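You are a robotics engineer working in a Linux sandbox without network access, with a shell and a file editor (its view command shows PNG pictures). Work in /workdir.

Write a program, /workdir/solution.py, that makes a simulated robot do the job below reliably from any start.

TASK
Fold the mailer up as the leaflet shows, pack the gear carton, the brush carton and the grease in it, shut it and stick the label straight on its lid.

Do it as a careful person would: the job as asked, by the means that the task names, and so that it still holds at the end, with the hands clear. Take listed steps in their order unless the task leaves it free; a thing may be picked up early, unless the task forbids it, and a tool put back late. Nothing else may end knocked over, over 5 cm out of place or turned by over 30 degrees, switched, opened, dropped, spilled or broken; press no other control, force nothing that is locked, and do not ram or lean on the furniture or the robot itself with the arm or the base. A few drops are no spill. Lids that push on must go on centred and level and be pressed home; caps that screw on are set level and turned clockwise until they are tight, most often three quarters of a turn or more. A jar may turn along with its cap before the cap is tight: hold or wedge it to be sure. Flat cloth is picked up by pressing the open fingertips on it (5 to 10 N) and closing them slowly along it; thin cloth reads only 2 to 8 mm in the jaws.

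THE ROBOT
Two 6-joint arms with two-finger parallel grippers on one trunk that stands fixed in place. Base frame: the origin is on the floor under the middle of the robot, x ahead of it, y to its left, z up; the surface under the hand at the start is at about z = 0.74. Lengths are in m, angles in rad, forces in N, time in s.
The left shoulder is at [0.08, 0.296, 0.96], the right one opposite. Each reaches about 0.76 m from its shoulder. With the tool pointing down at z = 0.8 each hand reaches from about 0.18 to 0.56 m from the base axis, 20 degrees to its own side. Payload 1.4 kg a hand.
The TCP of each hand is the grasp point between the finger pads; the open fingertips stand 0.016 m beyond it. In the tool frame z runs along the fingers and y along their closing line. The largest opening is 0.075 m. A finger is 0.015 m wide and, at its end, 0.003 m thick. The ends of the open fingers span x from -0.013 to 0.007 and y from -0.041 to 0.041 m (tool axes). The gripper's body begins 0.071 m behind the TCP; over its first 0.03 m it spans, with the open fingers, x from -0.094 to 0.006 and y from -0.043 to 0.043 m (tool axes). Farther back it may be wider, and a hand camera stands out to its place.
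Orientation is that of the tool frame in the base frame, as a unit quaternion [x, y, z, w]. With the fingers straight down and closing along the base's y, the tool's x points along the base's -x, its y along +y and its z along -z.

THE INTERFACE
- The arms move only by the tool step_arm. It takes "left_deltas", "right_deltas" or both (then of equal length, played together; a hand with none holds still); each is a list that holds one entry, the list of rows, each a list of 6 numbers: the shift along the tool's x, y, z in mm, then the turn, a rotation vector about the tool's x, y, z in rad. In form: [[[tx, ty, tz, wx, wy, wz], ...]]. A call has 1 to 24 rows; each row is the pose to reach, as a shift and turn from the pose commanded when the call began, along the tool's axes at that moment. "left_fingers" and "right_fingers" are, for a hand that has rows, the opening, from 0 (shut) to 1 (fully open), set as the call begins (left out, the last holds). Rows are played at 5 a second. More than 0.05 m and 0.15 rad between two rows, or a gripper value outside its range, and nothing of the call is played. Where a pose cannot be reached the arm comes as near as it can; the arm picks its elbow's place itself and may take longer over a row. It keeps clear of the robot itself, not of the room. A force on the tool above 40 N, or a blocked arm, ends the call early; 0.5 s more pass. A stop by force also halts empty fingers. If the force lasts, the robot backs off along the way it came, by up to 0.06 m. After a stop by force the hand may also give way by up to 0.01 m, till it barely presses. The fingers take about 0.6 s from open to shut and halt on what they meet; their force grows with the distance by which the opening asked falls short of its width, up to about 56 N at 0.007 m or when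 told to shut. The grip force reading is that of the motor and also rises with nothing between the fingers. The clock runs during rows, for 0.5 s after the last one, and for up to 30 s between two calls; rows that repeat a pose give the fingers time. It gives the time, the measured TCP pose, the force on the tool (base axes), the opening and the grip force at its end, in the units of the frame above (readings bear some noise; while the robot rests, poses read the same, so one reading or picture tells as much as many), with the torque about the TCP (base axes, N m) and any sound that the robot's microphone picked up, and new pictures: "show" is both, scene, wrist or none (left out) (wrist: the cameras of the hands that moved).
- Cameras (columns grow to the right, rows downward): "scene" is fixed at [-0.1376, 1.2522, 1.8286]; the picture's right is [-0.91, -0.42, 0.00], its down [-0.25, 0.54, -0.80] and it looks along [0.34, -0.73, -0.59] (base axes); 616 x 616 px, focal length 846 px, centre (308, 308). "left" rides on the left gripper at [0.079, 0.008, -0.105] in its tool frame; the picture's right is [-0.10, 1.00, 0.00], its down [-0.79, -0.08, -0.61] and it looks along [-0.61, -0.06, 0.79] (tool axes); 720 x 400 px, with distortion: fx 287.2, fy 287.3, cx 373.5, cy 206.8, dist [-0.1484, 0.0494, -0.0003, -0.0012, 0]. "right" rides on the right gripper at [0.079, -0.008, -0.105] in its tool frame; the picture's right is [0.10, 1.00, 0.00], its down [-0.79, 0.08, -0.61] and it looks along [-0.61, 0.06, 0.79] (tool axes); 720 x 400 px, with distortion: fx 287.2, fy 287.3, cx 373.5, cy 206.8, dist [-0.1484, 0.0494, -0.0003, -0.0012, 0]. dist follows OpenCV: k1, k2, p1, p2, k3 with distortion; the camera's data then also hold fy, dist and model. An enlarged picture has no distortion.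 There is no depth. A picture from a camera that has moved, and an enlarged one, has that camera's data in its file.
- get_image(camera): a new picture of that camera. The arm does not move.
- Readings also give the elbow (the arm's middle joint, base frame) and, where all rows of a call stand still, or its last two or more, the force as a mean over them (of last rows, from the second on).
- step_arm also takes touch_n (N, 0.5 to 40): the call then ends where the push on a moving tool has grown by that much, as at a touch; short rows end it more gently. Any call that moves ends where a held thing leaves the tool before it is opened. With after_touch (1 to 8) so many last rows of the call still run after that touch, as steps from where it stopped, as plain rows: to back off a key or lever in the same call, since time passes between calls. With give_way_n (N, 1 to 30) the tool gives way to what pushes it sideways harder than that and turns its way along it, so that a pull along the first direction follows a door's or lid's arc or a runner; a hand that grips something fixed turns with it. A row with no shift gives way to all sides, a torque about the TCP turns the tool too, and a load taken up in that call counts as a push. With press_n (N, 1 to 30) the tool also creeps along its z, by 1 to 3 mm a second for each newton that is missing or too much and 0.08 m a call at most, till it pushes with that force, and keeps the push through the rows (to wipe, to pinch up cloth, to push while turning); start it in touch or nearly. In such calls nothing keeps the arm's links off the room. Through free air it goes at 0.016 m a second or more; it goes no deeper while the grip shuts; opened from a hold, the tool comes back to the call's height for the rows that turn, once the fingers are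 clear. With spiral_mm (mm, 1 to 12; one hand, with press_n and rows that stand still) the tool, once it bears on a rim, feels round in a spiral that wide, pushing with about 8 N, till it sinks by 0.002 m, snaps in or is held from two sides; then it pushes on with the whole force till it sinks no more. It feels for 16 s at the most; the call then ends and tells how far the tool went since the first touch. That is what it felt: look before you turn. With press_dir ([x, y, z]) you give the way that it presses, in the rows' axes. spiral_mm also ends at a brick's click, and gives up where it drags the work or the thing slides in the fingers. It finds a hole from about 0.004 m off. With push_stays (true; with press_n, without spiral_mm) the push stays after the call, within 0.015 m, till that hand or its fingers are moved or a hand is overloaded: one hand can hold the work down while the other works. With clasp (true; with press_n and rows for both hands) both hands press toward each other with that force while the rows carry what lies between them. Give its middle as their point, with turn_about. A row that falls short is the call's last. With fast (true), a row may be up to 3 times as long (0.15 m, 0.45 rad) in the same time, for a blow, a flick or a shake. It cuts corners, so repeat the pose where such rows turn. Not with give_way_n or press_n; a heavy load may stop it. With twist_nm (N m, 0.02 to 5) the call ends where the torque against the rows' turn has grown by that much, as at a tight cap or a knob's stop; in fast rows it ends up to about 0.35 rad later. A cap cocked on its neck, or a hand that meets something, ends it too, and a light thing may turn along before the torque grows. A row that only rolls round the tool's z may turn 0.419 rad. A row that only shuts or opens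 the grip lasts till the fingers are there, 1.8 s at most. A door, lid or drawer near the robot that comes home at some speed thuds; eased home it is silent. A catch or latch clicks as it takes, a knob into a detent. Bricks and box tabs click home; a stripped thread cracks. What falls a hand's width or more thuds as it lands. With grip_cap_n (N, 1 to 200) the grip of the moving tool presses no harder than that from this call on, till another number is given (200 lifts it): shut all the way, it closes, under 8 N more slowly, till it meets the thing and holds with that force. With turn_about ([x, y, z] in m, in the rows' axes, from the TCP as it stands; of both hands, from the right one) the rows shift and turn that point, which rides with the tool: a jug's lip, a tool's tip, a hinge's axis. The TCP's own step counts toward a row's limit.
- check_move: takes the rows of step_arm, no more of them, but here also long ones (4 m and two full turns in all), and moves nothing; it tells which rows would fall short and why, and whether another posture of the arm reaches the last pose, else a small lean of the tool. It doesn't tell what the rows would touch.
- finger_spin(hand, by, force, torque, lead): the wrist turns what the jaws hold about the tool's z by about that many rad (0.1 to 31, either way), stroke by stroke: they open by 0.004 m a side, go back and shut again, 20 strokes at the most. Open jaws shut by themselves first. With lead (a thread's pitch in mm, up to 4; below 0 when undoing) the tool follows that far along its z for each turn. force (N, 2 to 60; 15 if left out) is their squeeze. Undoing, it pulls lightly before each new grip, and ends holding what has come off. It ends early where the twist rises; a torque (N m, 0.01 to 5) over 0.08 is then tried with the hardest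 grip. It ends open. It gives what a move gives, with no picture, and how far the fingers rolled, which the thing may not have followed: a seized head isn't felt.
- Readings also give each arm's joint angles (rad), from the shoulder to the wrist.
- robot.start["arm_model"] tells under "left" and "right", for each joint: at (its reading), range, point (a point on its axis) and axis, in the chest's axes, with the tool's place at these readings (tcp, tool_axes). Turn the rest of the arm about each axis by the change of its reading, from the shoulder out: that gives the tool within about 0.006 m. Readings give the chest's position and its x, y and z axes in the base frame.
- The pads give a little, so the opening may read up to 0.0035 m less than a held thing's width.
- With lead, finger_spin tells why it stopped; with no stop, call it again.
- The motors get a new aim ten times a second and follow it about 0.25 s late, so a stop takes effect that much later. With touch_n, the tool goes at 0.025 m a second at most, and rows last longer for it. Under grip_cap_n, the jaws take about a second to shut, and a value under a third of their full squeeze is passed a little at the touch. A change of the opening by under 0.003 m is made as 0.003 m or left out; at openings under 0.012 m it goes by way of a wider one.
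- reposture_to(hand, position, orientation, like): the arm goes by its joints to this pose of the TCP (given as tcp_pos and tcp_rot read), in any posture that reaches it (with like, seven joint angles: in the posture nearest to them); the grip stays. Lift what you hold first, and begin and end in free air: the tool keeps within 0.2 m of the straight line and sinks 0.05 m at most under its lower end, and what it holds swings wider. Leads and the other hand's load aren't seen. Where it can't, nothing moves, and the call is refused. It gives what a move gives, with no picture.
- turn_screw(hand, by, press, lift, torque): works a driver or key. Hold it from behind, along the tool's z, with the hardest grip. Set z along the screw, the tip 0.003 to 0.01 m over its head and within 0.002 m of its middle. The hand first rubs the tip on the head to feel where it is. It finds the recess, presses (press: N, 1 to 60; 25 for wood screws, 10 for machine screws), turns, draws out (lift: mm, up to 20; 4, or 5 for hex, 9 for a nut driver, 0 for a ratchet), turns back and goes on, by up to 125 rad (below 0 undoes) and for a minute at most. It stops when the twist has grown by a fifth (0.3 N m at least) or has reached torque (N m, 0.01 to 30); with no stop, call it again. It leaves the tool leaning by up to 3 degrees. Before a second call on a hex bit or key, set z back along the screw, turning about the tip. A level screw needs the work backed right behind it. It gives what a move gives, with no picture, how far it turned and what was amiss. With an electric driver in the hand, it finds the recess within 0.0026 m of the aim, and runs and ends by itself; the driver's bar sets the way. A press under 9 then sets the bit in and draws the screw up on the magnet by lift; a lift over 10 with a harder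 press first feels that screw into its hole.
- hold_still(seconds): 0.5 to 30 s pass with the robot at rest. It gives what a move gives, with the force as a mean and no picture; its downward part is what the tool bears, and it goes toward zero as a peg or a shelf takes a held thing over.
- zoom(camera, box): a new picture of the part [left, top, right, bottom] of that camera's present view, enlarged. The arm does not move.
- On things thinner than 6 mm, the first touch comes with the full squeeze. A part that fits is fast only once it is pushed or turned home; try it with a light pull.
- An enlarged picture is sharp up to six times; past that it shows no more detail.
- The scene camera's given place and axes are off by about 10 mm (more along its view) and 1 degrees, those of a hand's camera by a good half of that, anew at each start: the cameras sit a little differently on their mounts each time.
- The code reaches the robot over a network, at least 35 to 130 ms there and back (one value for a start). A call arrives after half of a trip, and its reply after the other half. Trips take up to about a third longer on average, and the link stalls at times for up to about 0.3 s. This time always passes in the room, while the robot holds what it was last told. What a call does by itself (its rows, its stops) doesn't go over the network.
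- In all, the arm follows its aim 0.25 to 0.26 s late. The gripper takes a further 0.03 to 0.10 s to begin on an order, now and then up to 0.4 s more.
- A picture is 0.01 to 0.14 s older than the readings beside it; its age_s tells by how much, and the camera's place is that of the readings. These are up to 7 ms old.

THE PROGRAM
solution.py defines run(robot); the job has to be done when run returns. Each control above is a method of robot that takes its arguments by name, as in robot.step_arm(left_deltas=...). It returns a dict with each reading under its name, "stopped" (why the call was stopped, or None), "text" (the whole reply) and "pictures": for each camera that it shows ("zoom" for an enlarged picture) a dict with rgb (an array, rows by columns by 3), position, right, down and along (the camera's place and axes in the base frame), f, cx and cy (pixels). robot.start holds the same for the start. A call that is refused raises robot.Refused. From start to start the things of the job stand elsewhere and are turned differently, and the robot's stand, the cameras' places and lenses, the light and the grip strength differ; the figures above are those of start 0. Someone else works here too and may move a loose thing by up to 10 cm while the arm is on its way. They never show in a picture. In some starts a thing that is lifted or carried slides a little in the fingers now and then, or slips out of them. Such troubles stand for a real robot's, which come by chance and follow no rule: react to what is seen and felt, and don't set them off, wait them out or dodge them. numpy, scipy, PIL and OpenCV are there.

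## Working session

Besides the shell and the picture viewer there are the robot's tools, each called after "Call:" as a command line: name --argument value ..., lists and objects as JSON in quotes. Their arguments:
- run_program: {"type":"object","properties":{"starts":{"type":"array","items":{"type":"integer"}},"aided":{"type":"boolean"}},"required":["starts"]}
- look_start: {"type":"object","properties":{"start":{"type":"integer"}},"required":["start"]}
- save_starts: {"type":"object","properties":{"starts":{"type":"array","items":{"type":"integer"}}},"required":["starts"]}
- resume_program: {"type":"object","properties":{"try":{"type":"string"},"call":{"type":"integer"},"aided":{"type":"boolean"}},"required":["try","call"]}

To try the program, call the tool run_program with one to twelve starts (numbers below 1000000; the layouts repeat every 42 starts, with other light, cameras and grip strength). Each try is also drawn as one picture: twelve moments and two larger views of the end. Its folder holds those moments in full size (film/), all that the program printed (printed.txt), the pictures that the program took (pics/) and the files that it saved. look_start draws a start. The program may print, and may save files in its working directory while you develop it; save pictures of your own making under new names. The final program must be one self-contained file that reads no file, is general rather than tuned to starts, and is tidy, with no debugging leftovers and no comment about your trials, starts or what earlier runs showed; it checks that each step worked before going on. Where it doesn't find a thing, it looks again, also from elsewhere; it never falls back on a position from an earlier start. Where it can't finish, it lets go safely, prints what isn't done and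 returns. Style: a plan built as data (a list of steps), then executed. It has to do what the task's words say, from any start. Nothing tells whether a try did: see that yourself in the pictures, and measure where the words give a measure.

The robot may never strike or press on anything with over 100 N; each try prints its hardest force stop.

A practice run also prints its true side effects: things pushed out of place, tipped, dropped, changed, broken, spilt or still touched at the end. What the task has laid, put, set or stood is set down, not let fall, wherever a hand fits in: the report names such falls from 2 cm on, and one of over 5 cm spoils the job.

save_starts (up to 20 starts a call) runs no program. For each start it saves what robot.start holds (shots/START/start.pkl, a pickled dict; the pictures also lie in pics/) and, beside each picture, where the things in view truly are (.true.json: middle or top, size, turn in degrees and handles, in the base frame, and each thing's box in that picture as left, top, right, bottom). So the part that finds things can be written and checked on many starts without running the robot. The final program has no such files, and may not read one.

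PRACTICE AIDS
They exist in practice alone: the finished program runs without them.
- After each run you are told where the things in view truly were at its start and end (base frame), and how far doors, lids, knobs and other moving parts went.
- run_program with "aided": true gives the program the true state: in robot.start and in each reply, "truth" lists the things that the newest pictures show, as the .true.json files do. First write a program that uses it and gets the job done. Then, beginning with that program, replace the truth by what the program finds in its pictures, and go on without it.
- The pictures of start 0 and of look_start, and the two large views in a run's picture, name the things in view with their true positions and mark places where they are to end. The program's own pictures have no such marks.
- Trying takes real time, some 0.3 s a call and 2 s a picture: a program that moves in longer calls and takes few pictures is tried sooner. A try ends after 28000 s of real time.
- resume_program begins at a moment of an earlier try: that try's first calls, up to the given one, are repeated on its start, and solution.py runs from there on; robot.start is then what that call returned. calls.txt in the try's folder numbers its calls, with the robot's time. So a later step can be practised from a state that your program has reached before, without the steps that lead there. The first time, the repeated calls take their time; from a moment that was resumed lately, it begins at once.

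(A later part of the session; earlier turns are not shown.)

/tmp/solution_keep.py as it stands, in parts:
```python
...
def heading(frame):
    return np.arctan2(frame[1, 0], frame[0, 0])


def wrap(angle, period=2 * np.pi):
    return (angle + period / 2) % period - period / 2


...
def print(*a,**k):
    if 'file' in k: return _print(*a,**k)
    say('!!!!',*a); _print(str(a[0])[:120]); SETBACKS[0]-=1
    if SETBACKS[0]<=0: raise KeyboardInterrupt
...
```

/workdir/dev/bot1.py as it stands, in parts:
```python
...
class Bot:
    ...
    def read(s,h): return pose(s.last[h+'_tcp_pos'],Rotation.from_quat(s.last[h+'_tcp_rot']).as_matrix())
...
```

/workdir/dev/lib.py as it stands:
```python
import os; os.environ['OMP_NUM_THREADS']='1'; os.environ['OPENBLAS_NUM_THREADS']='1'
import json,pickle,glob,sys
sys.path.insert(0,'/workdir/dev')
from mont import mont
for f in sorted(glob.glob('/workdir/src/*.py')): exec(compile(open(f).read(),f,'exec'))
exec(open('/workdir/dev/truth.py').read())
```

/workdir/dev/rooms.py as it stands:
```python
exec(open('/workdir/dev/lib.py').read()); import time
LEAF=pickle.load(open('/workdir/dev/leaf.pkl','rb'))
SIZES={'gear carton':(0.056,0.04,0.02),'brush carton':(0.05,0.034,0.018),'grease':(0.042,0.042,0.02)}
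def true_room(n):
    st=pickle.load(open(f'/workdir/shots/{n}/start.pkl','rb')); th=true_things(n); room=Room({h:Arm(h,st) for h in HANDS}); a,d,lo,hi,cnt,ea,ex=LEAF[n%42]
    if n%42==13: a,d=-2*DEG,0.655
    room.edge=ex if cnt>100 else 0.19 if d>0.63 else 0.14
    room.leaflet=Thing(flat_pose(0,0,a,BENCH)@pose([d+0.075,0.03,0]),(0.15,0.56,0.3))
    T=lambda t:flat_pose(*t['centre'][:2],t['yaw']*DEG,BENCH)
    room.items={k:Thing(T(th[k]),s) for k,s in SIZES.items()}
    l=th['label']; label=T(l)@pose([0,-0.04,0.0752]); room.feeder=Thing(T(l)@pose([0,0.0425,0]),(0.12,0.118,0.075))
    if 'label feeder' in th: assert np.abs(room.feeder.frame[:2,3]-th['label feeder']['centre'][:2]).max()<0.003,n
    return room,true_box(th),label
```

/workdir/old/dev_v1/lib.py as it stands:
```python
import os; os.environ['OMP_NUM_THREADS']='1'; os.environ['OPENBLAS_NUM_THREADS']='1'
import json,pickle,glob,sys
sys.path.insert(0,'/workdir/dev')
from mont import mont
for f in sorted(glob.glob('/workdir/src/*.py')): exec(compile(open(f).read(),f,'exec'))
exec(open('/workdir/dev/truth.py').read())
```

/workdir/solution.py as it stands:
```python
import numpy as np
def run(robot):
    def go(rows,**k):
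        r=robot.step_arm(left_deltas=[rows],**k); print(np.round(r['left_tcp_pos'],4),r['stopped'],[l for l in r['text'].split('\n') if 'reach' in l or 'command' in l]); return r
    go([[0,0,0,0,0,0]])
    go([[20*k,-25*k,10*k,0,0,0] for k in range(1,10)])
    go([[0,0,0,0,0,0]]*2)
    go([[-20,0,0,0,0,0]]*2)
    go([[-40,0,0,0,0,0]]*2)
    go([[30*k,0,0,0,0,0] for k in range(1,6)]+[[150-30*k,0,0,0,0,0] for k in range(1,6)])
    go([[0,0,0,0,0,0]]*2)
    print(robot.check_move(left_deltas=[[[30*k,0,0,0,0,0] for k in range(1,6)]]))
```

```bash
cd /workdir; cut -c1-330 runs/071_start0/printed.txt | head -40; grep -h "reach" runs/070_start*/log.txt | cut -c1-150 | head -20; cat dev/dry.py
```

```text
[0.3089 0.2458 0.9554] None []
[0.1481 0.0448 0.8769] None ["left hand out of reach, approached as far as the arm can: row 9 (row 9: the arm would meet the robot's body; short by 0.032 m and 0.0 rad)"]
[0.1481 0.0448 0.8769] None []
[0.1481 0.0447 0.8769] None ["left hand out of reach, approached as far as the arm can: row 1 (row 1: the arm would meet the robot's body; short by 0.021 m and 0.0 rad)"]
[0.1481 0.0447 0.8769] None ["left hand out of reach, approached as far as the arm can: row 1 (row 1: the arm would meet the robot's body; short by 0.039 m and 0.0 rad)"]
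[0.1481 0.0447 0.8769] None ["left hand out of reach, approached as far as the arm can: row 1 (row 1: the arm would meet the robot's body; short by 0.03 m and 0.0 rad)"]
[0.1481 0.0447 0.8769] None []
{'stopped': None, 'text': "left hand would fall short: row 5 (row 5: the arm would meet the robot's body; short by 0.028 m and 0.0 rad; another posture of the arm reaches the last pose)", 'left hand would fall short': "row 5 (row 5: the arm would meet the robot's body; short by 0.028 m and 0.0 rad; another posture of the arm rea
   reach left -0.017 [1.32 0.06 1.52 1.55 2.07 1.56] near [1.31 0.05 1.58 1.49 2.07 1.55] ideal [1.35 0.05 1.57 1.52 2.07 1.64] err [0.00 -0.00 0.00 -
   reach left -0.01 [1.32 0.05 1.54 1.54 2.07 1.56] near [1.31 0.04 1.60 1.49 2.07 1.55] ideal [1.35 0.04 1.58 1.52 2.07 1.65] err [0.00 -0.00 0.00 -0
   reach left -0.01 [1.32 0.05 1.54 1.54 2.07 1.56] near [1.31 0.04 1.60 1.49 2.07 1.55] ideal [1.35 0.04 1.58 1.52 2.07 1.65] err [0.00 -0.00 0.00 -0
   reach left -0.01 [1.32 0.05 1.54 1.54 2.07 1.56] near [1.31 0.04 1.60 1.49 2.07 1.55] ideal [1.35 0.04 1.58 1.52 2.07 1.65] err [0.00 -0.00 0.00 -0
   reach left 0.008 [1.33 0.03 1.55 1.53 2.08 1.57] near [1.32 0.02 1.61 1.47 2.08 1.56] ideal [1.36 0.02 1.59 1.50 2.08 1.65] err [0.00 -0.00 0.00 -0
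   reach left 0.008 [1.33 0.03 1.55 1.53 2.08 1.57] near [1.32 0.02 1.61 1.47 2.08 1.56] ideal [1.36 0.02 1.59 1.50 2.08 1.65] err [0.00 -0.00 0.00 -0
   reach left 0.008 [1.33 0.03 1.55 1.53 2.08 1.57] near [1.32 0.02 1.61 1.47 2.08 1.56] ideal [1.36 0.02 1.59 1.50 2.08 1.65] err [0.00 -0.00 0.00 -0
   reach left 0.026 [1.33 0.01 1.55 1.51 2.09 1.57] near [1.31 0.00 1.61 1.45 2.09 1.56] ideal [1.36 -0.00 1.60 1.48 2.10 1.65] err [0.00 -0.00 0.00 -
   reach left 0.026 [1.33 0.01 1.55 1.51 2.09 1.57] near [1.31 0.00 1.61 1.45 2.09 1.56] ideal [1.36 -0.00 1.60 1.48 2.10 1.65] err [0.00 -0.00 0.00 -
   reach left 0.026 [1.33 0.01 1.55 1.51 2.09 1.57] near [1.31 0.00 1.61 1.45 2.09 1.56] ideal [1.36 -0.00 1.60 1.48 2.10 1.65] err [0.00 -0.00 0.00 -
   reach right 0.02 [0.66 1.09 0.57 1.52 1.73 0.76] near [0.70 1.06 0.64 1.50 1.77 0.72] ideal [0.67 0.95 0.84 1.29 1.73 0.82] err [-0.01 0.00 0.00 -0
   >> 129 right hand out of reach, approached as far as the arm can: row 9 (row 9: the arm would meet the other arm; short by 0.00
   >> 394 left hand out of reach, approached as far as the arm can: row 4 (row 4: the arm would meet the robot's body; short by 0.
   >> 396 left hand out of reach, approached as far as the arm can: row 1 (row 1: the arm would meet the robot's body; short by 0.
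   >> 397 left hand out of reach, approached as far as the arm can: row 1 (row 1: the arm would meet the robot's body; short by 0.
   >> 398 left hand out of reach, approached as far as the arm can: row 1 (row 1: the arm would meet the robot's body; short by 0.
   >> 438 right hand out of reach, approached as far as the arm can: row 4 (row 4: the arm would meet the robot's body; short by 0
"""kinematic dry run: python3 dev/dry.py START"""
import os,sys; os.environ['OMP_NUM_THREADS']='1'; os.environ['OPENBLAS_NUM_THREADS']='1'
N=int(sys.argv[1]); os.makedirs(f'/tmp/dry/{N}',exist_ok=True); os.chdir(f'/tmp/dry/{N}')
if os.path.exists('log.txt'): os.remove('log.txt')
exec(open('/workdir/dev/rooms.py').read())
exec(compile(open('/workdir/dev/harness.py').read(),'harness','exec'))
ROOM,BLANK,LABEL=true_room(N)
class Fake:
    class Refused(Exception): pass
    def __init__(s,n):
        s.start=pickle.load(open(f'/workdir/shots/{n}/start.pkl','rb'))
        s.r={k:v for k,v in s.start.items() if k!='pictures'}; s.r['text']=''; s.r['pictures']={}; s.r['stopped']=None
        s.arms={h:Arm(h,s.start) for h in HANDS}; s.T={h:a.read for h,a in s.arms.items()}; s.q={h:a.q for h,a in s.arms.items()}
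    def step_arm(s,**k):
        for h in s.T:
            if h+'_deltas' in k:
                rows=np.array(k[h+'_deltas'][0]); assert len(rows)<=24; T0=s.T[h]
                for d in rows:
                    T=T0@nudge(d*[1e-3,1e-3,1e-3,1,1,1]); e=twist(inverse(s.T[h])@T)
                    assert np.linalg.norm(e[:3])<0.05 and np.linalg.norm(e[3:])<0.15,e
                    s.T[h]=T; s.q[h],m=s.arms[h].chain.solve(T,s.q[h])
                    if m<0.02: say('   joint margin',h,m)
                a=JOB.rig.arms[h]; T=a.chain.forward(a.q_aim)[0]
                s.r[h+'_tcp_pos']=T[:3,3].tolist(); s.r[h+'_tcp_rot']=Rotation.from_matrix(T[:3,:3]).as_quat().tolist(); s.r[h+'_joint angles']=np.insert(a.q_aim,2,0).tolist()
                if h+'_fingers' in k: s.r[h+'_gripper_width']=k[h+'_fingers']*0.075
        s.r['t']+=len(rows)*0.2+0.6
        return dict(s.r)
    def hold_still(s,seconds): s.r['t']+=seconds; return dict(s.r)
    def get_image(s,camera): return dict(text='',pictures={camera:s.start['pictures'][camera]})
    def zoom(s,camera,box): return dict(text='',pictures={'zoom':s.start['pictures'][camera]})
DRY=1
def _get_ready(job):
    global JOB; JOB=job; r=job.room; r.box=BLANK; r.edge,r.leaflet,r.items,r.feeder,r.label=ROOM.edge,ROOM.leaflet,dict(ROOM.items),ROOM.feeder,LABEL
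    for h in HANDS: job.park(h)
Job.notice=lambda j,n,v:not(n=='label' and j.rig.arms[LABELLER].tip[2,3]>0.88 and np.linalg.norm((j.rig.arms[LABELLER].tip-j.room.label)[:2,3])<0.03 and TAKEN)
TAKEN=[]; _tl=Job.play
def play(j,moves,frame=None):
    _tl(j,moves,frame)
    if frame is j.room.label: TAKEN.append(1)
    if any(m.clicks for m in moves): j.rig.clicks+=2
Job.play=play
Job.verify=lambda *a:None; Job.feel=lambda *a:np.eye(4); Job.sightings=lambda j,*v:[]
def cp(job,item): job.look_at(PACKER,apply(job.room.box,BOX_INSIDE[::23]),0.2,0.3); job.packed.add(item)
Job.locate=cp
Stick.seen_on_lid=staticmethod(lambda j:np.eye(4) if TAKEN else None)
if len(sys.argv)>2: exec(sys.argv[2])
run(Fake(N))
```

```bash
cd /workdir; grep -l "out of reach" runs/070_start*/log.txt; grep -B9 -A3 ">> 129 " runs/070_start*/log.txt | cut -d- -f2- | cut -c1-150; grep -B3 ">> 394\|>> 438" runs/070_start*/log.txt | cut -d- -f2- | cut -c1-150; grep -h "roll and lock\|carry to" runs/070_start[36]/log.txt | cut -c1-110
```

```text
runs/070_start11/log.txt
runs/070_start3/log.txt
runs/070_start6/log.txt
     . 119 R [63 -104 23] m[-1 33 24] F[0 7 -0] w0.0 front=35 box[-4.1 -0.7 -1.2]
     . 121 R [62 -133 12] m[-0 1 2] F[1 -1 2] w0.0 front=16 box[-4.1 -0.7 -1.2]
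     . 122 L [91 -2 5] m[1 2 -1] F[0 0 -1] w34.1  box[-1.7 0.7 -0.7] tilt 1
     . 123 L [88 -2 29] m[2 2 5] F[-0 0 1] w34.1  box[-2.6 -1.2 -0.6] tilt 5
     . 124 R [61 -110 15] m[1 -0 -0] F[0 -0 -0] w0.0  box[-2.6 -1.2 -0.6] tilt 5
     . 125 L [92 -13 3] m[-0 13 1] F[-0 -2 -11] w34.1 front=35 box[-1.9 -4.5 -1.3] tilt 1
     . 125 R [64 -100 16] m[-2 -3 -2] F[-0 2 2] w0.0  box[-1.9 -4.5 -1.3] tilt 1
     . 126 R [64 -81 38] m[-2 10 9] F[-0 4 0] w0.0 front=65 box[-2.6 -4.0 -1.4] tilt 1
     . 128 R [62 -118 63] m[0 -0 1] F[1 -3 3] w0.0 front=33 box[-3.0 -3.4 -1.8]
runs/070_start11/log.txt:   >> 129 right hand out of reach, approached as far as the arm can: row 9 (row 9: the arm would meet the other arm; short by
!!!! Setback at 'lift the front wall': the right hand fell short of its path
  let go 129
     . 130 L [93 -4 7] m[-2 4 -4] F[1 0 -1] w50.0  box[-1.1 -2.7 -1.2]
     . 391 L [-84 -2 23] m[-3 -1 -1] F[-1 -1 -0] w18.5 li=85 lt=81 box[-0.2 0.6 0.1]
     . 392 L [-86 -2 23] m[-3 -1 -1] F[-1 -1 0] w14.9 li=98 lt=73 box[-0.2 0.6 0.1]
     . 393 L [-89 -2 23] m[-2 -2 -1] F[-1 -0 -2] w9.6 li=109 lfe=90 lt=69 box[-0.2 0.6 0.1]
runs/070_start3/log.txt:   >> 394 left hand out of reach, approached as far as the arm can: row 4 (row 4: the arm would meet the robot's body; short b
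-
     . 435 R [87 -4 22] m[1 0 -0] F[1 0 -1] w19.4 ri=93 rt=75 box[0.8 0.4 -0.0]
     . 436 R [88 -4 22] m[1 0 -0] F[0 0 -0] w14.8 ri=100 rt=72 box[0.8 0.4 -0.0]
     . 437 R [91 -4 22] m[-0 0 -0] F[0 0 -3] w8.8 ri=104 rt=76 box[1.2 0.3 -0.7]
runs/070_start6/log.txt:   >> 438 right hand out of reach, approached as far as the arm can: row 4 (row 4: the arm would meet the robot's body; short 
        roll and lock the left wall    L-1 WallPinch [426 -33 12] 24 
        roll and lock the right wall   R+1 WallPinch [366 87 35] 23 ['R+1 WallPinch 7']
  carry to [326 7 -153] 90
  carry to [346 27 -10] 142
  carry to [366 47 -10] 196
  carry to [404 7 12] 202
  carry to [364 27 -10] 271
  carry to [424 -33 12] 318
## roll and lock the left wall | call 347 t 786 pics 92 cpu 139 real 1569
        roll and lock the left wall    L-1 WallPinch [360 -13 -3] 22 ['L-1 WallPinch 4']
        roll and lock the right wall   R+1 WallPinch [380 87 34] 24 ['R+1 WallPinch 6']
  carry to [360 -13 -3] 347
!!!! Setback at 'roll and lock the left wall': the left hand fell short of its path
!!!! Setback at 'roll and lock the left wall': the mailer can't be made out
!!!! Setback at 'roll and lock the left wall': the mailer can't be made out
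!!!! Setback at 'roll and lock the left wall': the mailer can't be made out
!!!! Stopped because the mailer can't be made out. Not done: roll and lock the left wall, roll and lock the ri
        roll and lock the left wall    L-1 WallPinch [387 -140 4] 22 
        roll and lock the right wall   R+1 WallPinch [327 -0 19] 20 ['R+1 WallPinch 8']
  carry to [387 -40 -41] 85
  carry to [367 -40 19] 112
  carry to [407 -60 -26] 254
  carry to [387 -140 4] 297
## roll and lock the left wall | call 329 t 755 pics 90 cpu 97 real 1517
## roll and lock the right wall | call 394 t 871 pics 99 cpu 103 real 1701
  carry to [327 -0 19] 406
!!!! Setback at 'roll and lock the right wall': the right hand fell short of its path
  carry to [390 -56 42] 469
  carry to [370 -56 4] 545
```

```bash
cd /workdir; cat runs/071_start0/solution.py; cat runs/071_start0/calls.txt; grep -n "^39[3-9] " runs/070_start3/calls.txt; grep -n "^12[89] \|^130 " runs/070_start11/calls.txt; tail -1 runs/071_start0/printed.txt
```

```text
import numpy as np
def run(robot):
    def go(rows,**k):
        r=robot.step_arm(left_deltas=[rows],**k); print(np.round(r['left_tcp_pos'],4),r['stopped'],[l for l in r['text'].split('\n') if 'reach' in l or 'command' in l]); return r
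    go([[0,0,0,0,0,0]])
    go([[20*k,-25*k,10*k,0,0,0] for k in range(1,10)])
    go([[0,0,0,0,0,0]]*2)
    go([[-20,0,0,0,0,0]]*2)
    go([[-40,0,0,0,0,0]]*2)
    go([[30*k,0,0,0,0,0] for k in range(1,6)]+[[150-30*k,0,0,0,0,0] for k in range(1,6)])
    go([[0,0,0,0,0,0]]*2)
    print(robot.check_move(left_deltas=[[[30*k,0,0,0,0,0] for k in range(1,6)]]))
1 0.8 s step_arm
2 3.2 s step_arm
3 4.2 s step_arm
4 5.0 s step_arm
5 5.8 s step_arm
6 6.6 s step_arm
7 7.6 s step_arm
8 7.7 s check_move
393:393 908.9 s step_arm
394:394 910.3 s step_arm
395:395 911.7 s step_arm
396:396 912.5 s step_arm
397:397 913.3 s step_arm
398:398 914.1 s step_arm
399:399 918.7 s step_arm
128:128 299.9 s step_arm
129:129 302.5 s step_arm
130:130 304.5 s step_arm
{'stopped': None, 'text': "left hand would fall short: row 5 (row 5: the arm would meet the robot's body; short by 0.028 m and 0.0 rad; another posture of the arm reaches the last pose)", 'left hand would fall short': "row 5 (row 5: the arm would meet the robot's body; short by 0.028 m and 0.0 rad; another posture of the arm reaches the last pose)", 'truth': [{'name': 'mailer', 'centre': [0.377, 0.004, 0.741], 'size': [0.186, 0.113, 0.003], 'yaw': -104.0, 'tilt': 0, 'foot_top_z': [0.74, 0.743]}, {'name': 'gear carton', 'centre': [0.301, 0.287, 0.75], 'size': [0.056, 0.04, 0.02], 'yaw': -97.0, 'tilt': 0, 'foot_top_z': [0.74, 0.76]}, {'name': 'mailer inside', 'top': [0.381, 0.003, 0.743], 'size': [0.142, 0.086], 'yaw': -104.0}, {'name': 'brush carton', 'centre': [0.638, 0.302, 0.749], 'size': [0.05, 0.034, 0.018], 'yaw': 142.0, 'tilt': 0, 'foot_top_z': [0.74, 0.758]}, {'name': 'grease', 'centre': [0.419, 0.329, 0.75], 'size': [0.042, 0.042, 0.02], 'yaw': 54.0, 'tilt': 0, 'foot_top_z': [0.74, 0.76]}, {'name': 'label', 'centre': [0.46, -0.302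, 0.815], 'size': [0.056, 0.08, 0.0], 'yaw': -61.0, 'tilt': 0, 'foot_top_z': [0.815, 0.816]}, {'name': 'mailer front wall', 'centre': [0.294, 0.025, 0.741], 'moves': 'turns', 'axis': [0.24, 0.97, 0.0], 'pivot': [0.322, 0.018, 0.741], 'now': 0.0, 'shut_open': [90.0, 0.0]}, {'name': 'mailer right outer wall', 'centre': [0.347, -0.114, 0.741], 'moves': 'turns', 'axis': [-0.97, 0.24, 0.0], 'pivot': [0.354, -0.086, 0.741], 'now': -0.0, 'shut_open': [90.0, 0.0]}, {'name': 'mailer right front ear', 'centre': [0.267, -0.086, 0.741], 'handles': [[0.266, -0.106, 0.741]], 'moves': 'turns', 'axis': [-0.97, 0.24, 0.0], 'pivot': [0.271, -0.062, 0.741], 'now': -0.0, 'shut_open': [90.0, 0.0]}, {'name': 'mailer right wall top', 'centre': [0.339, -0.146, 0.741], 'moves': 'turns', 'axis': [-0.97, 0.24, 0.0], 'pivot': [0.34, -0.142, 0.741], 'now': 0.0, 'shut_open': [90.0, 0.0]}, {'name': 'mailer right inner wall', 'centre': [0.331, -0.177, 0.741], 'handles': [[0.326, -0.197, 0.741]], 'moves': 'turns', 'axis': [-0.97, 0.24, 0.0], 'pivot': [0.338, -0.149, 0.741], 'now': 0.0, 'shut_open': [90.0, 0.0]}, {'name': 'mailer left front ear', 'centre': [0.323, 0.136, 0.741], 'handles': [[0.332, 0.154, 0.741]], 'moves': 'turns', 'axis': [0.97, -0.24, 0.0], 'pivot': [0.315, 0.113, 0.741], 'now': -0.0, 'shut_open': [90.0, 0.0]}, {'name': 'mailer right back ear', 'centre': [0.43, -0.127, 0.741], 'handles': [[0.422, -0.146, 0.741]], 'moves': 'turns', 'axis': [-0.97, 0.24, 0.0], 'pivot': [0.439, -0.104, 0.741], 'now': 0.0, 'shut_open': [90.0, 0.0]}, {'name': 'mailer back wall', 'centre': [0.46, -0.017, 0.741], 'moves': 'turns', 'axis': [-0.24, -0.97, 0.0], 'pivot': [0.432, -0.009, 0.741], 'now': -0.0, 'shut_open': [90.0, 0.0]}, {'name': 'mailer right lid wing', 'centre': [0.517, -0.137, 0.741], 'handles':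 [[0.523, -0.159, 0.741]], 'moves': 'turns', 'axis': [-0.97, 0.24, 0.0], 'pivot': [0.52, -0.116, 0.741], 'now': 0.0, 'shut_open': [90.0, 0.0]}, {'name': 'mailer left outer wall', 'centre': [0.407, 0.123, 0.741], 'moves': 'turns', 'axis': [0.97, -0.24, 0.0], 'pivot': [0.4, 0.095, 0.741], 'now': -0.0, 'shut_open': [90.0, 0.0]}], 'pictures': {}}
```

```bash
cd /workdir; sed -n '/^## pack/,$p' runs/070_start1/log.txt | cut -c1-150 | head -50; head -8 runs/070_start1/log.txt | cut -c1-100; for n in 15 26 32; do echo == $n; grep -v "^   \.\|^        " /tmp/dry/$n/log.txt | head -8 | cut -c1-160; done
```

```text
## pack the three items | call 377 t 840 pics 94 cpu 96 real 1682
     . 378 L [-52 -59 36] m[5 -4 1] F[1 -1 -1] w2.5  box[1.1 -0.6 -0.4]
     . 379 L [-50 -60 37] m[3 -3 0] F[1 -0 -0] w27.5  box[1.9 -9.2 -0.7]
     . 380 L [-48 -60 117] m[1 -3 0] F[0 -0 0] w27.5  box[2.0 -9.4 -0.9]
  do gear carton  L-1 - try 0 380
     . 382 L [-262 274 76] m[1 -1 0] F[0 -0 0] w75.0  box[1.8 -9.3 -0.6]
   notice gear carton 383 [506 261 119] [-2.6 -2.0 0.3]
     . 384 L [-262 275 41] m[1 -1 0] F[-0 -0 0] w75.0  box[1.8 -9.3 -0.6]
     . 385 L [-262 275 7] m[1 -1 -1] F[-0 -0 -0] w75.0  box[1.8 -9.3 -0.6]
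     . 386 L [-262 274 5] m[2 1 1] F[-0 -0 0] w55.6  box[1.8 -9.3 -0.6]
     . 387 L [-263 274 40] m[2 0 1] F[-0 0 0] w55.6  box[1.8 -9.3 -0.6]
   !! 393 stopped in row 15 (left hand): the held thing left the tool; the commanded pose is now the
   >> 393 heard: thud
!!!! Setback at 'pack the three items': stopped in row 15 (left hand): the held thing left the tool; the commanded pose is now the measured one
  let go 393
     . 396 L [-262 273 23] m[1 2 -2] F[-0 0 -1] w0.0  box[1.9 -9.2 -0.7]
     . 397 L [-263 271 6] m[2 3 0] F[-0 -0 -0] w0.0  box[1.9 -9.2 -0.7]
     . 398 L [-262 273 6] m[1 2 0] F[-0 -0 1] w63.8  box[1.9 -9.2 -0.7]
     . 399 L [-261 275 67] m[1 -0 -1] F[-0 0 -0] w63.8  box[1.9 -9.2 -0.7]
   measure [401, 402] [347 -92 22] moved[2.5 -9.4 -0.6] 0.2s sc 205 ag 0.82 err[0.7 -0.3 0.1] rfe=117(90) rbe=83(90)
  do gear carton  L-1 - try 0 402
     . 404 L [-267 280 78] m[1 1 -2] F[-0 -0 -0] w75.0  box[-0.7 0.3 -0.1]
   notice gear carton 405 False 
   notice gear carton 407 False 
   notice gear carton 409 False 
   notice gear carton 411 False 
   notice gear carton 413 False 
   notice gear carton 415 False 
   notice gear carton 417 False 
   notice gear carton 419 False 
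   notice gear carton 421 False 
!!!! Setback at 'pack the three items': the gear carton is nowhere to be seen
  let go 421
   measure [423, 424] [346 -91 22] moved[-0.7 -0.4 0.0] 0.2s sc 227 ag 0.82 err[-0.0 -0.7 0.2] rfe=116(90) rbe=83(90)
  do gear carton  L-1 - try 0 424
     . 427 L [-265 281 78] m[-0 1 -2] F[-0 0 -0] w75.0  box[0.0 0.7 -0.2]
   notice gear carton 428 False 
   notice gear carton 430 False 
   notice gear carton 432 False 
   notice gear carton 434 False 
   notice gear carton 436 False 
   notice gear carton 438 False 
   notice gear carton 440 False 
   notice gear carton 442 [420 -235 106] [-0.0 0.5 1.8]
  set aside gear carton 442
!!!! Setback at 'pack the three items': the gear carton can't be gripped where it lies
  let go 442
   measure [444, 445] [347 -91 22] moved[0.4 0.1 -0.0] 0.2s sc 186 ag 0.82 err[0.3 -0.6 0.1] rfe=115(90) rbe=83(90)
  do gear carton  L-1 - try 0 445
  set aside gear carton 445
   reach right 0.02 [0.66 1.09 0.57 1.52 1.73 0.76] near [0.70 1.06 0.64 1.50 1.77 0.72] ideal [0.67
   notice gear carton 71 [505 261 118] 
   notice brush carton 71 [300 127 121] 
   notice grease 71 [350 213 -128] 
   notice label 71 [564 -387 12] 
gauge [-0.2 4.3 -0.3]
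edge 0.248 leaflet [797 -62 87] [0.15 0.44 0.3 ] pinch Pinch(cast=Cast(worker='right', side=-1), slo
## lift the front wall | call 71 t 161 pics 29 cpu 15 real 221
== 15
edge 0.191 leaflet [715 -26 85] [0.15 0.56 0.3 ] pinch Pinch(cast=Cast(worker='right', side=1), slope=70, skew=0)
## lift the front wall | call 2 t 7 pics 0 cpu 1 real 0
!!!! Setback at 'lift the front wall': the hands find no place at which to fold the mailer
  let go 2
!!!! Setback at 'lift the front wall': the hands find no place at which to fold the mailer
  let go 6
!!!! Setback at 'lift the front wall': the hands find no place at which to fold the mailer
  let go 9
== 26
edge 0.342 leaflet [871 122 96] [0.15 0.56 0.3 ] pinch Pinch(cast=Cast(worker='right', side=1), slope=40, skew=0)
## lift the front wall | call 2 t 7 pics 0 cpu 1 real 1
  set aside gear carton 2
  put at [577 325 113]
  set aside brush carton 14
!!!! Setback at 'lift the front wall': the brush carton can't be gripped where it lies
  let go 14
  take L-1 Bridge 17
== 32
edge 0.14 leaflet [690 36 90] [0.15 0.56 0.3 ] pinch Pinch(cast=Cast(worker='right', side=-1), slope=40, skew=-15)
## lift the front wall | call 2 t 7 pics 0 cpu 1 real 0
  set aside brush carton 2
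!!!! Setback at 'lift the front wall': the brush carton can't be gripped where it lies
  let go 2
  take L-1 Bridge 5
  carry to [297 -57 -153] 13
  take L+1 Bridge 22
```

```bash
cd /workdir; cat dev/rooms.py; python3 - <<'E'
exec(open('dev/rooms.py').read())
for n in range(42):
    R,B,L=true_room(n)
    print(n,f'edge {R.edge:.2f} box',(B[:2,3]*1e3).round(),round(wrap(heading(B)+np.pi/2)/DEG),'items',[(int(t.frame[0,3]*1e3),int(t.frame[1,3]*1e3),int(wrap(heading(t.frame),np.pi)/DEG)) for t in R.items.values()],'feeder',(R.feeder.frame[:2,3]*1e3).round(),'leaf',(R.leaflet.frame[:2,3]*1e3).round())
E
```

```text
exec(open('/workdir/dev/lib.py').read()); import time
LEAF=pickle.load(open('/workdir/dev/leaf.pkl','rb'))
SIZES={'gear carton':(0.056,0.04,0.02),'brush carton':(0.05,0.034,0.018),'grease':(0.042,0.042,0.02)}
def true_room(n):
    st=pickle.load(open(f'/workdir/shots/{n}/start.pkl','rb')); th=true_things(n); room=Room({h:Arm(h,st) for h in HANDS}); a,d,lo,hi,cnt,ea,ex=LEAF[n%42]
    if n%42==13: a,d=-2*DEG,0.655
    room.edge=ex if cnt>100 else 0.19 if d>0.63 else 0.14
    room.leaflet=Thing(flat_pose(0,0,a,BENCH)@pose([d+0.075,0.03,0]),(0.15,0.56,0.3))
    T=lambda t:flat_pose(*t['centre'][:2],t['yaw']*DEG,BENCH)
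    room.items={k:Thing(T(th[k]),s) for k,s in SIZES.items()}
    l=th['label']; label=T(l)@pose([0,-0.04,0.0752]); room.feeder=Thing(T(l)@pose([0,0.0425,0]),(0.12,0.118,0.075))
    if 'label feeder' in th: assert np.abs(room.feeder.frame[:2,3]-th['label feeder']['centre'][:2]).max()<0.003,n
    return room,true_box(th),label
0 edge 0.24 box [377.   4.] -14 items [(301, 287, 83), (638, 302, -37), (419, 329, 54)] feeder [ 497. -281.] leaf [755.  30.]
1 edge 0.24 box [366. -53.] -31 items [(502, 267, 29), (294, 130, 31), (346, 217, 61)] feeder [ 603. -376.] leaf [789.   2.]
2 edge 0.19 box [ 354. -138.] -34 items [(276, 179, -31), (432, 213, 83), (376, 137, 58)] feeder [ 314. -477.] leaf [728.  -8.]
3 edge 0.19 box [406. -40.] 177 items [(536, 182, 83), (283, 215, 89), (363, 317, 77)] feeder [ 480. -362.] leaf [748.   4.]
4 edge 0.29 box [416.  16.] 18 items [(557, 276, -39), (581, 367, -48), (452, 273, -13)] feeder [ 615. -295.] leaf [819. -56.]
5 edge 0.24 box [382.  46.] -15 items [(514, 321, 65), (270, 199, 60), (575, 216, 85)] feeder [ 399. -327.] leaf [775. -17.]
6 edge 0.19 box [343. -40.] 4 items [(408, 315, 31), (279, 391, 0), (435, 224, -18)] feeder [ 539. -360.] leaf [747.  30.]
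7 edge 0.19 box [ 417. -139.] 100 items [(451, 277, 13), (356, 226, -83), (575, 113, 45)] feeder [ 346. -425.] leaf [733.   4.]
8 edge 0.19 box [343.   9.] -39 items [(368, 250, 89), (494, 326, 67), (581, 165, -65)] feeder [ 465. -358.] leaf [736.  24.]
9 edge 0.29 box [490.  10.] 101 items [(450, 402, 24), (660, 168, -81), (640, 275, 27)] feeder [ 625. -312.] leaf [811. -27.]
10 edge 0.29 box [421.  23.] 7 items [(543, 340, 31), (395, 428, -16), (582, 444, 49)] feeder [ 645. -312.] leaf [816. -34.]
11 edge 0.34 box [446. -29.] 11 items [(444, 329, -75), (647, 338, 56), (450, 251, 42)] feeder [ 650. -257.] leaf [881.  -1.]
12 edge 0.29 box [395.  23.] 18 items [(568, 323, 45), (341, 334, 81), (418, 253, -78)] feeder [ 505. -310.] leaf [823.  37.]
13 edge 0.19 box [395. 144.] -81 items [(415, 443, 2), (543, 333, -31), (431, 378, -4)] feeder [ 491. -294.] leaf [731.   5.]
14 edge 0.14 box [253.   6.] -13 items [(428, 155, 85), (233, 306, -22), (502, 162, 29)] feeder [ 475. -310.] leaf [683.  54.]
15 edge 0.19 box [431.  70.] 158 items [(336, 324, 0), (474, 325, -8), (427, 422, 9)] feeder [ 326. -208.] leaf [715. -26.]
16 edge 0.29 box [437. 128.] -19 items [(536, 394, 9), (526, 467, 4), (625, 265, 15)] feeder [ 469. -254.] leaf [811. -62.]
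17 edge 0.29 box [442.  28.] 16 items [(509, 412, 71), (349, 335, 49), (524, 264, -24)] feeder [ 500. -256.] leaf [820. 116.]
18 edge 0.24 box [402. 131.] 11 items [(478, 358, -31), (363, 412, -18), (604, 341, -4)] feeder [ 477. -206.] leaf [767. -44.]
19 edge 0.24 box [481.  31.] -132 items [(458, 297, 33), (586, 337, -7), (401, 370, -67)] feeder [ 480. -340.] leaf [775.  30.]
20 edge 0.14 box [270. -18.] -24 items [(234, 213, -74), (448, 149, 31), (288, 322, 67)] feeder [ 397. -332.] leaf [679. -17.]
21 edge 0.19 box [376.  33.] -24 items [(458, 336, 58), (582, 140, -47), (283, 296, 47)] feeder [ 403. -427.] leaf [735. -28.]
22 edge 0.19 box [356.  22.] -22 items [(280, 237, 88), (289, 323, 45), (594, 209, -56)] feeder [ 431. -319.] leaf [732.  24.]
23 edge 0.14 box [274. -91.] -30 items [(512, 34, -51), (277, 166, -4), (404, 214, -4)] feeder [ 373. -432.] leaf [680.   0.]
24 edge 0.29 box [384. -78.] 3 items [(520, 145, -34), (627, 237, 33), (670, 111, 75)] feeder [ 509. -428.] leaf [839. -58.]
25 edge 0.24 box [378.  29.] -8 items [(332, 429, -81), (478, 304, -34), (570, 261, 3)] feeder [ 525. -300.] leaf [749. 183.]
26 edge 0.34 box [418.  45.] -3 items [(624, 252, 67), (715, 164, 35), (480, 373, 56)] feeder [ 549. -369.] leaf [871. 122.]
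27 edge 0.29 box [481.  46.] -55 items [(548, 316, -32), (444, 271, -34), (344, 259, -43)] feeder [ 416. -383.] leaf [826.  16.]
28 edge 0.29 box [453.  48.] -36 items [(550, 337, 86), (339, 295, 74), (640, 282, 24)] feeder [ 525. -302.] leaf [846.  37.]
29 edge 0.14 box [ 312. -153.] -20 items [(504, 88, -7), (234, 101, 5), (366, 245, -27)] feeder [ 288. -468.] leaf [685.  -6.]
30 edge 0.24 box [397.  12.] -34 items [(632, 115, 86), (588, 209, 88), (322, 271, -54)] feeder [ 577. -463.] leaf [747. 115.]
31 edge 0.19 box [306.  21.] -10 items [(559, 208, -58), (481, 172, 25), (433, 290, -1)] feeder [ 523. -317.] leaf [719.  11.]
32 edge 0.14 box [297. -17.] -18 items [(521, 202, -24), (219, 205, -11), (485, 126, 60)] feeder [ 421. -374.] leaf [690.  36.]
33 edge 0.24 box [390. -58.] 3 items [(404, 246, -81), (519, 142, -9), (608, 259, -81)] feeder [ 604. -299.] leaf [775.  30.]
34 edge 0.29 box [476. 188.] -9 items [(607, 356, 74), (387, 409, 38), (370, 496, -36)] feeder [ 616. -232.] leaf [801. -96.]
35 edge 0.19 box [351. 108.] -4 items [(352, 381, 45), (483, 361, 65), (250, 450, 33)] feeder [ 401. -333.] leaf [731. -15.]
36 edge 0.19 box [317.  68.] 6 items [(556, 365, 15), (388, 465, -4), (429, 295, 24)] feeder [ 496. -161.] leaf [735.  94.]
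37 edge 0.24 box [380.  28.] -10 items [(433, 368, -49), (524, 219, 27), (533, 317, -11)] feeder [ 576. -273.] leaf [764.   3.]
38 edge 0.29 box [464. -61.] -33 items [(597, 199, -77), (470, 250, 52), (474, 180, -83)] feeder [ 393. -337.] leaf [831.  59.]
39 edge 0.29 box [455. 159.] -80 items [(356, 390, -24), (525, 337, -1), (515, 469, -49)] feeder [ 545. -251.] leaf [839.  59.]
40 edge 0.24 box [372.  47.] -20 items [(498, 477, -87), (462, 308, 34), (542, 299, -33)] feeder [ 431. -285.] leaf [765. -23.]
41 edge 0.29 box [397.  23.] -5 items [(446, 314, 76), (348, 311, 49), (660, 240, -56)] feeder [ 469. -393.] leaf [834.  52.]
```

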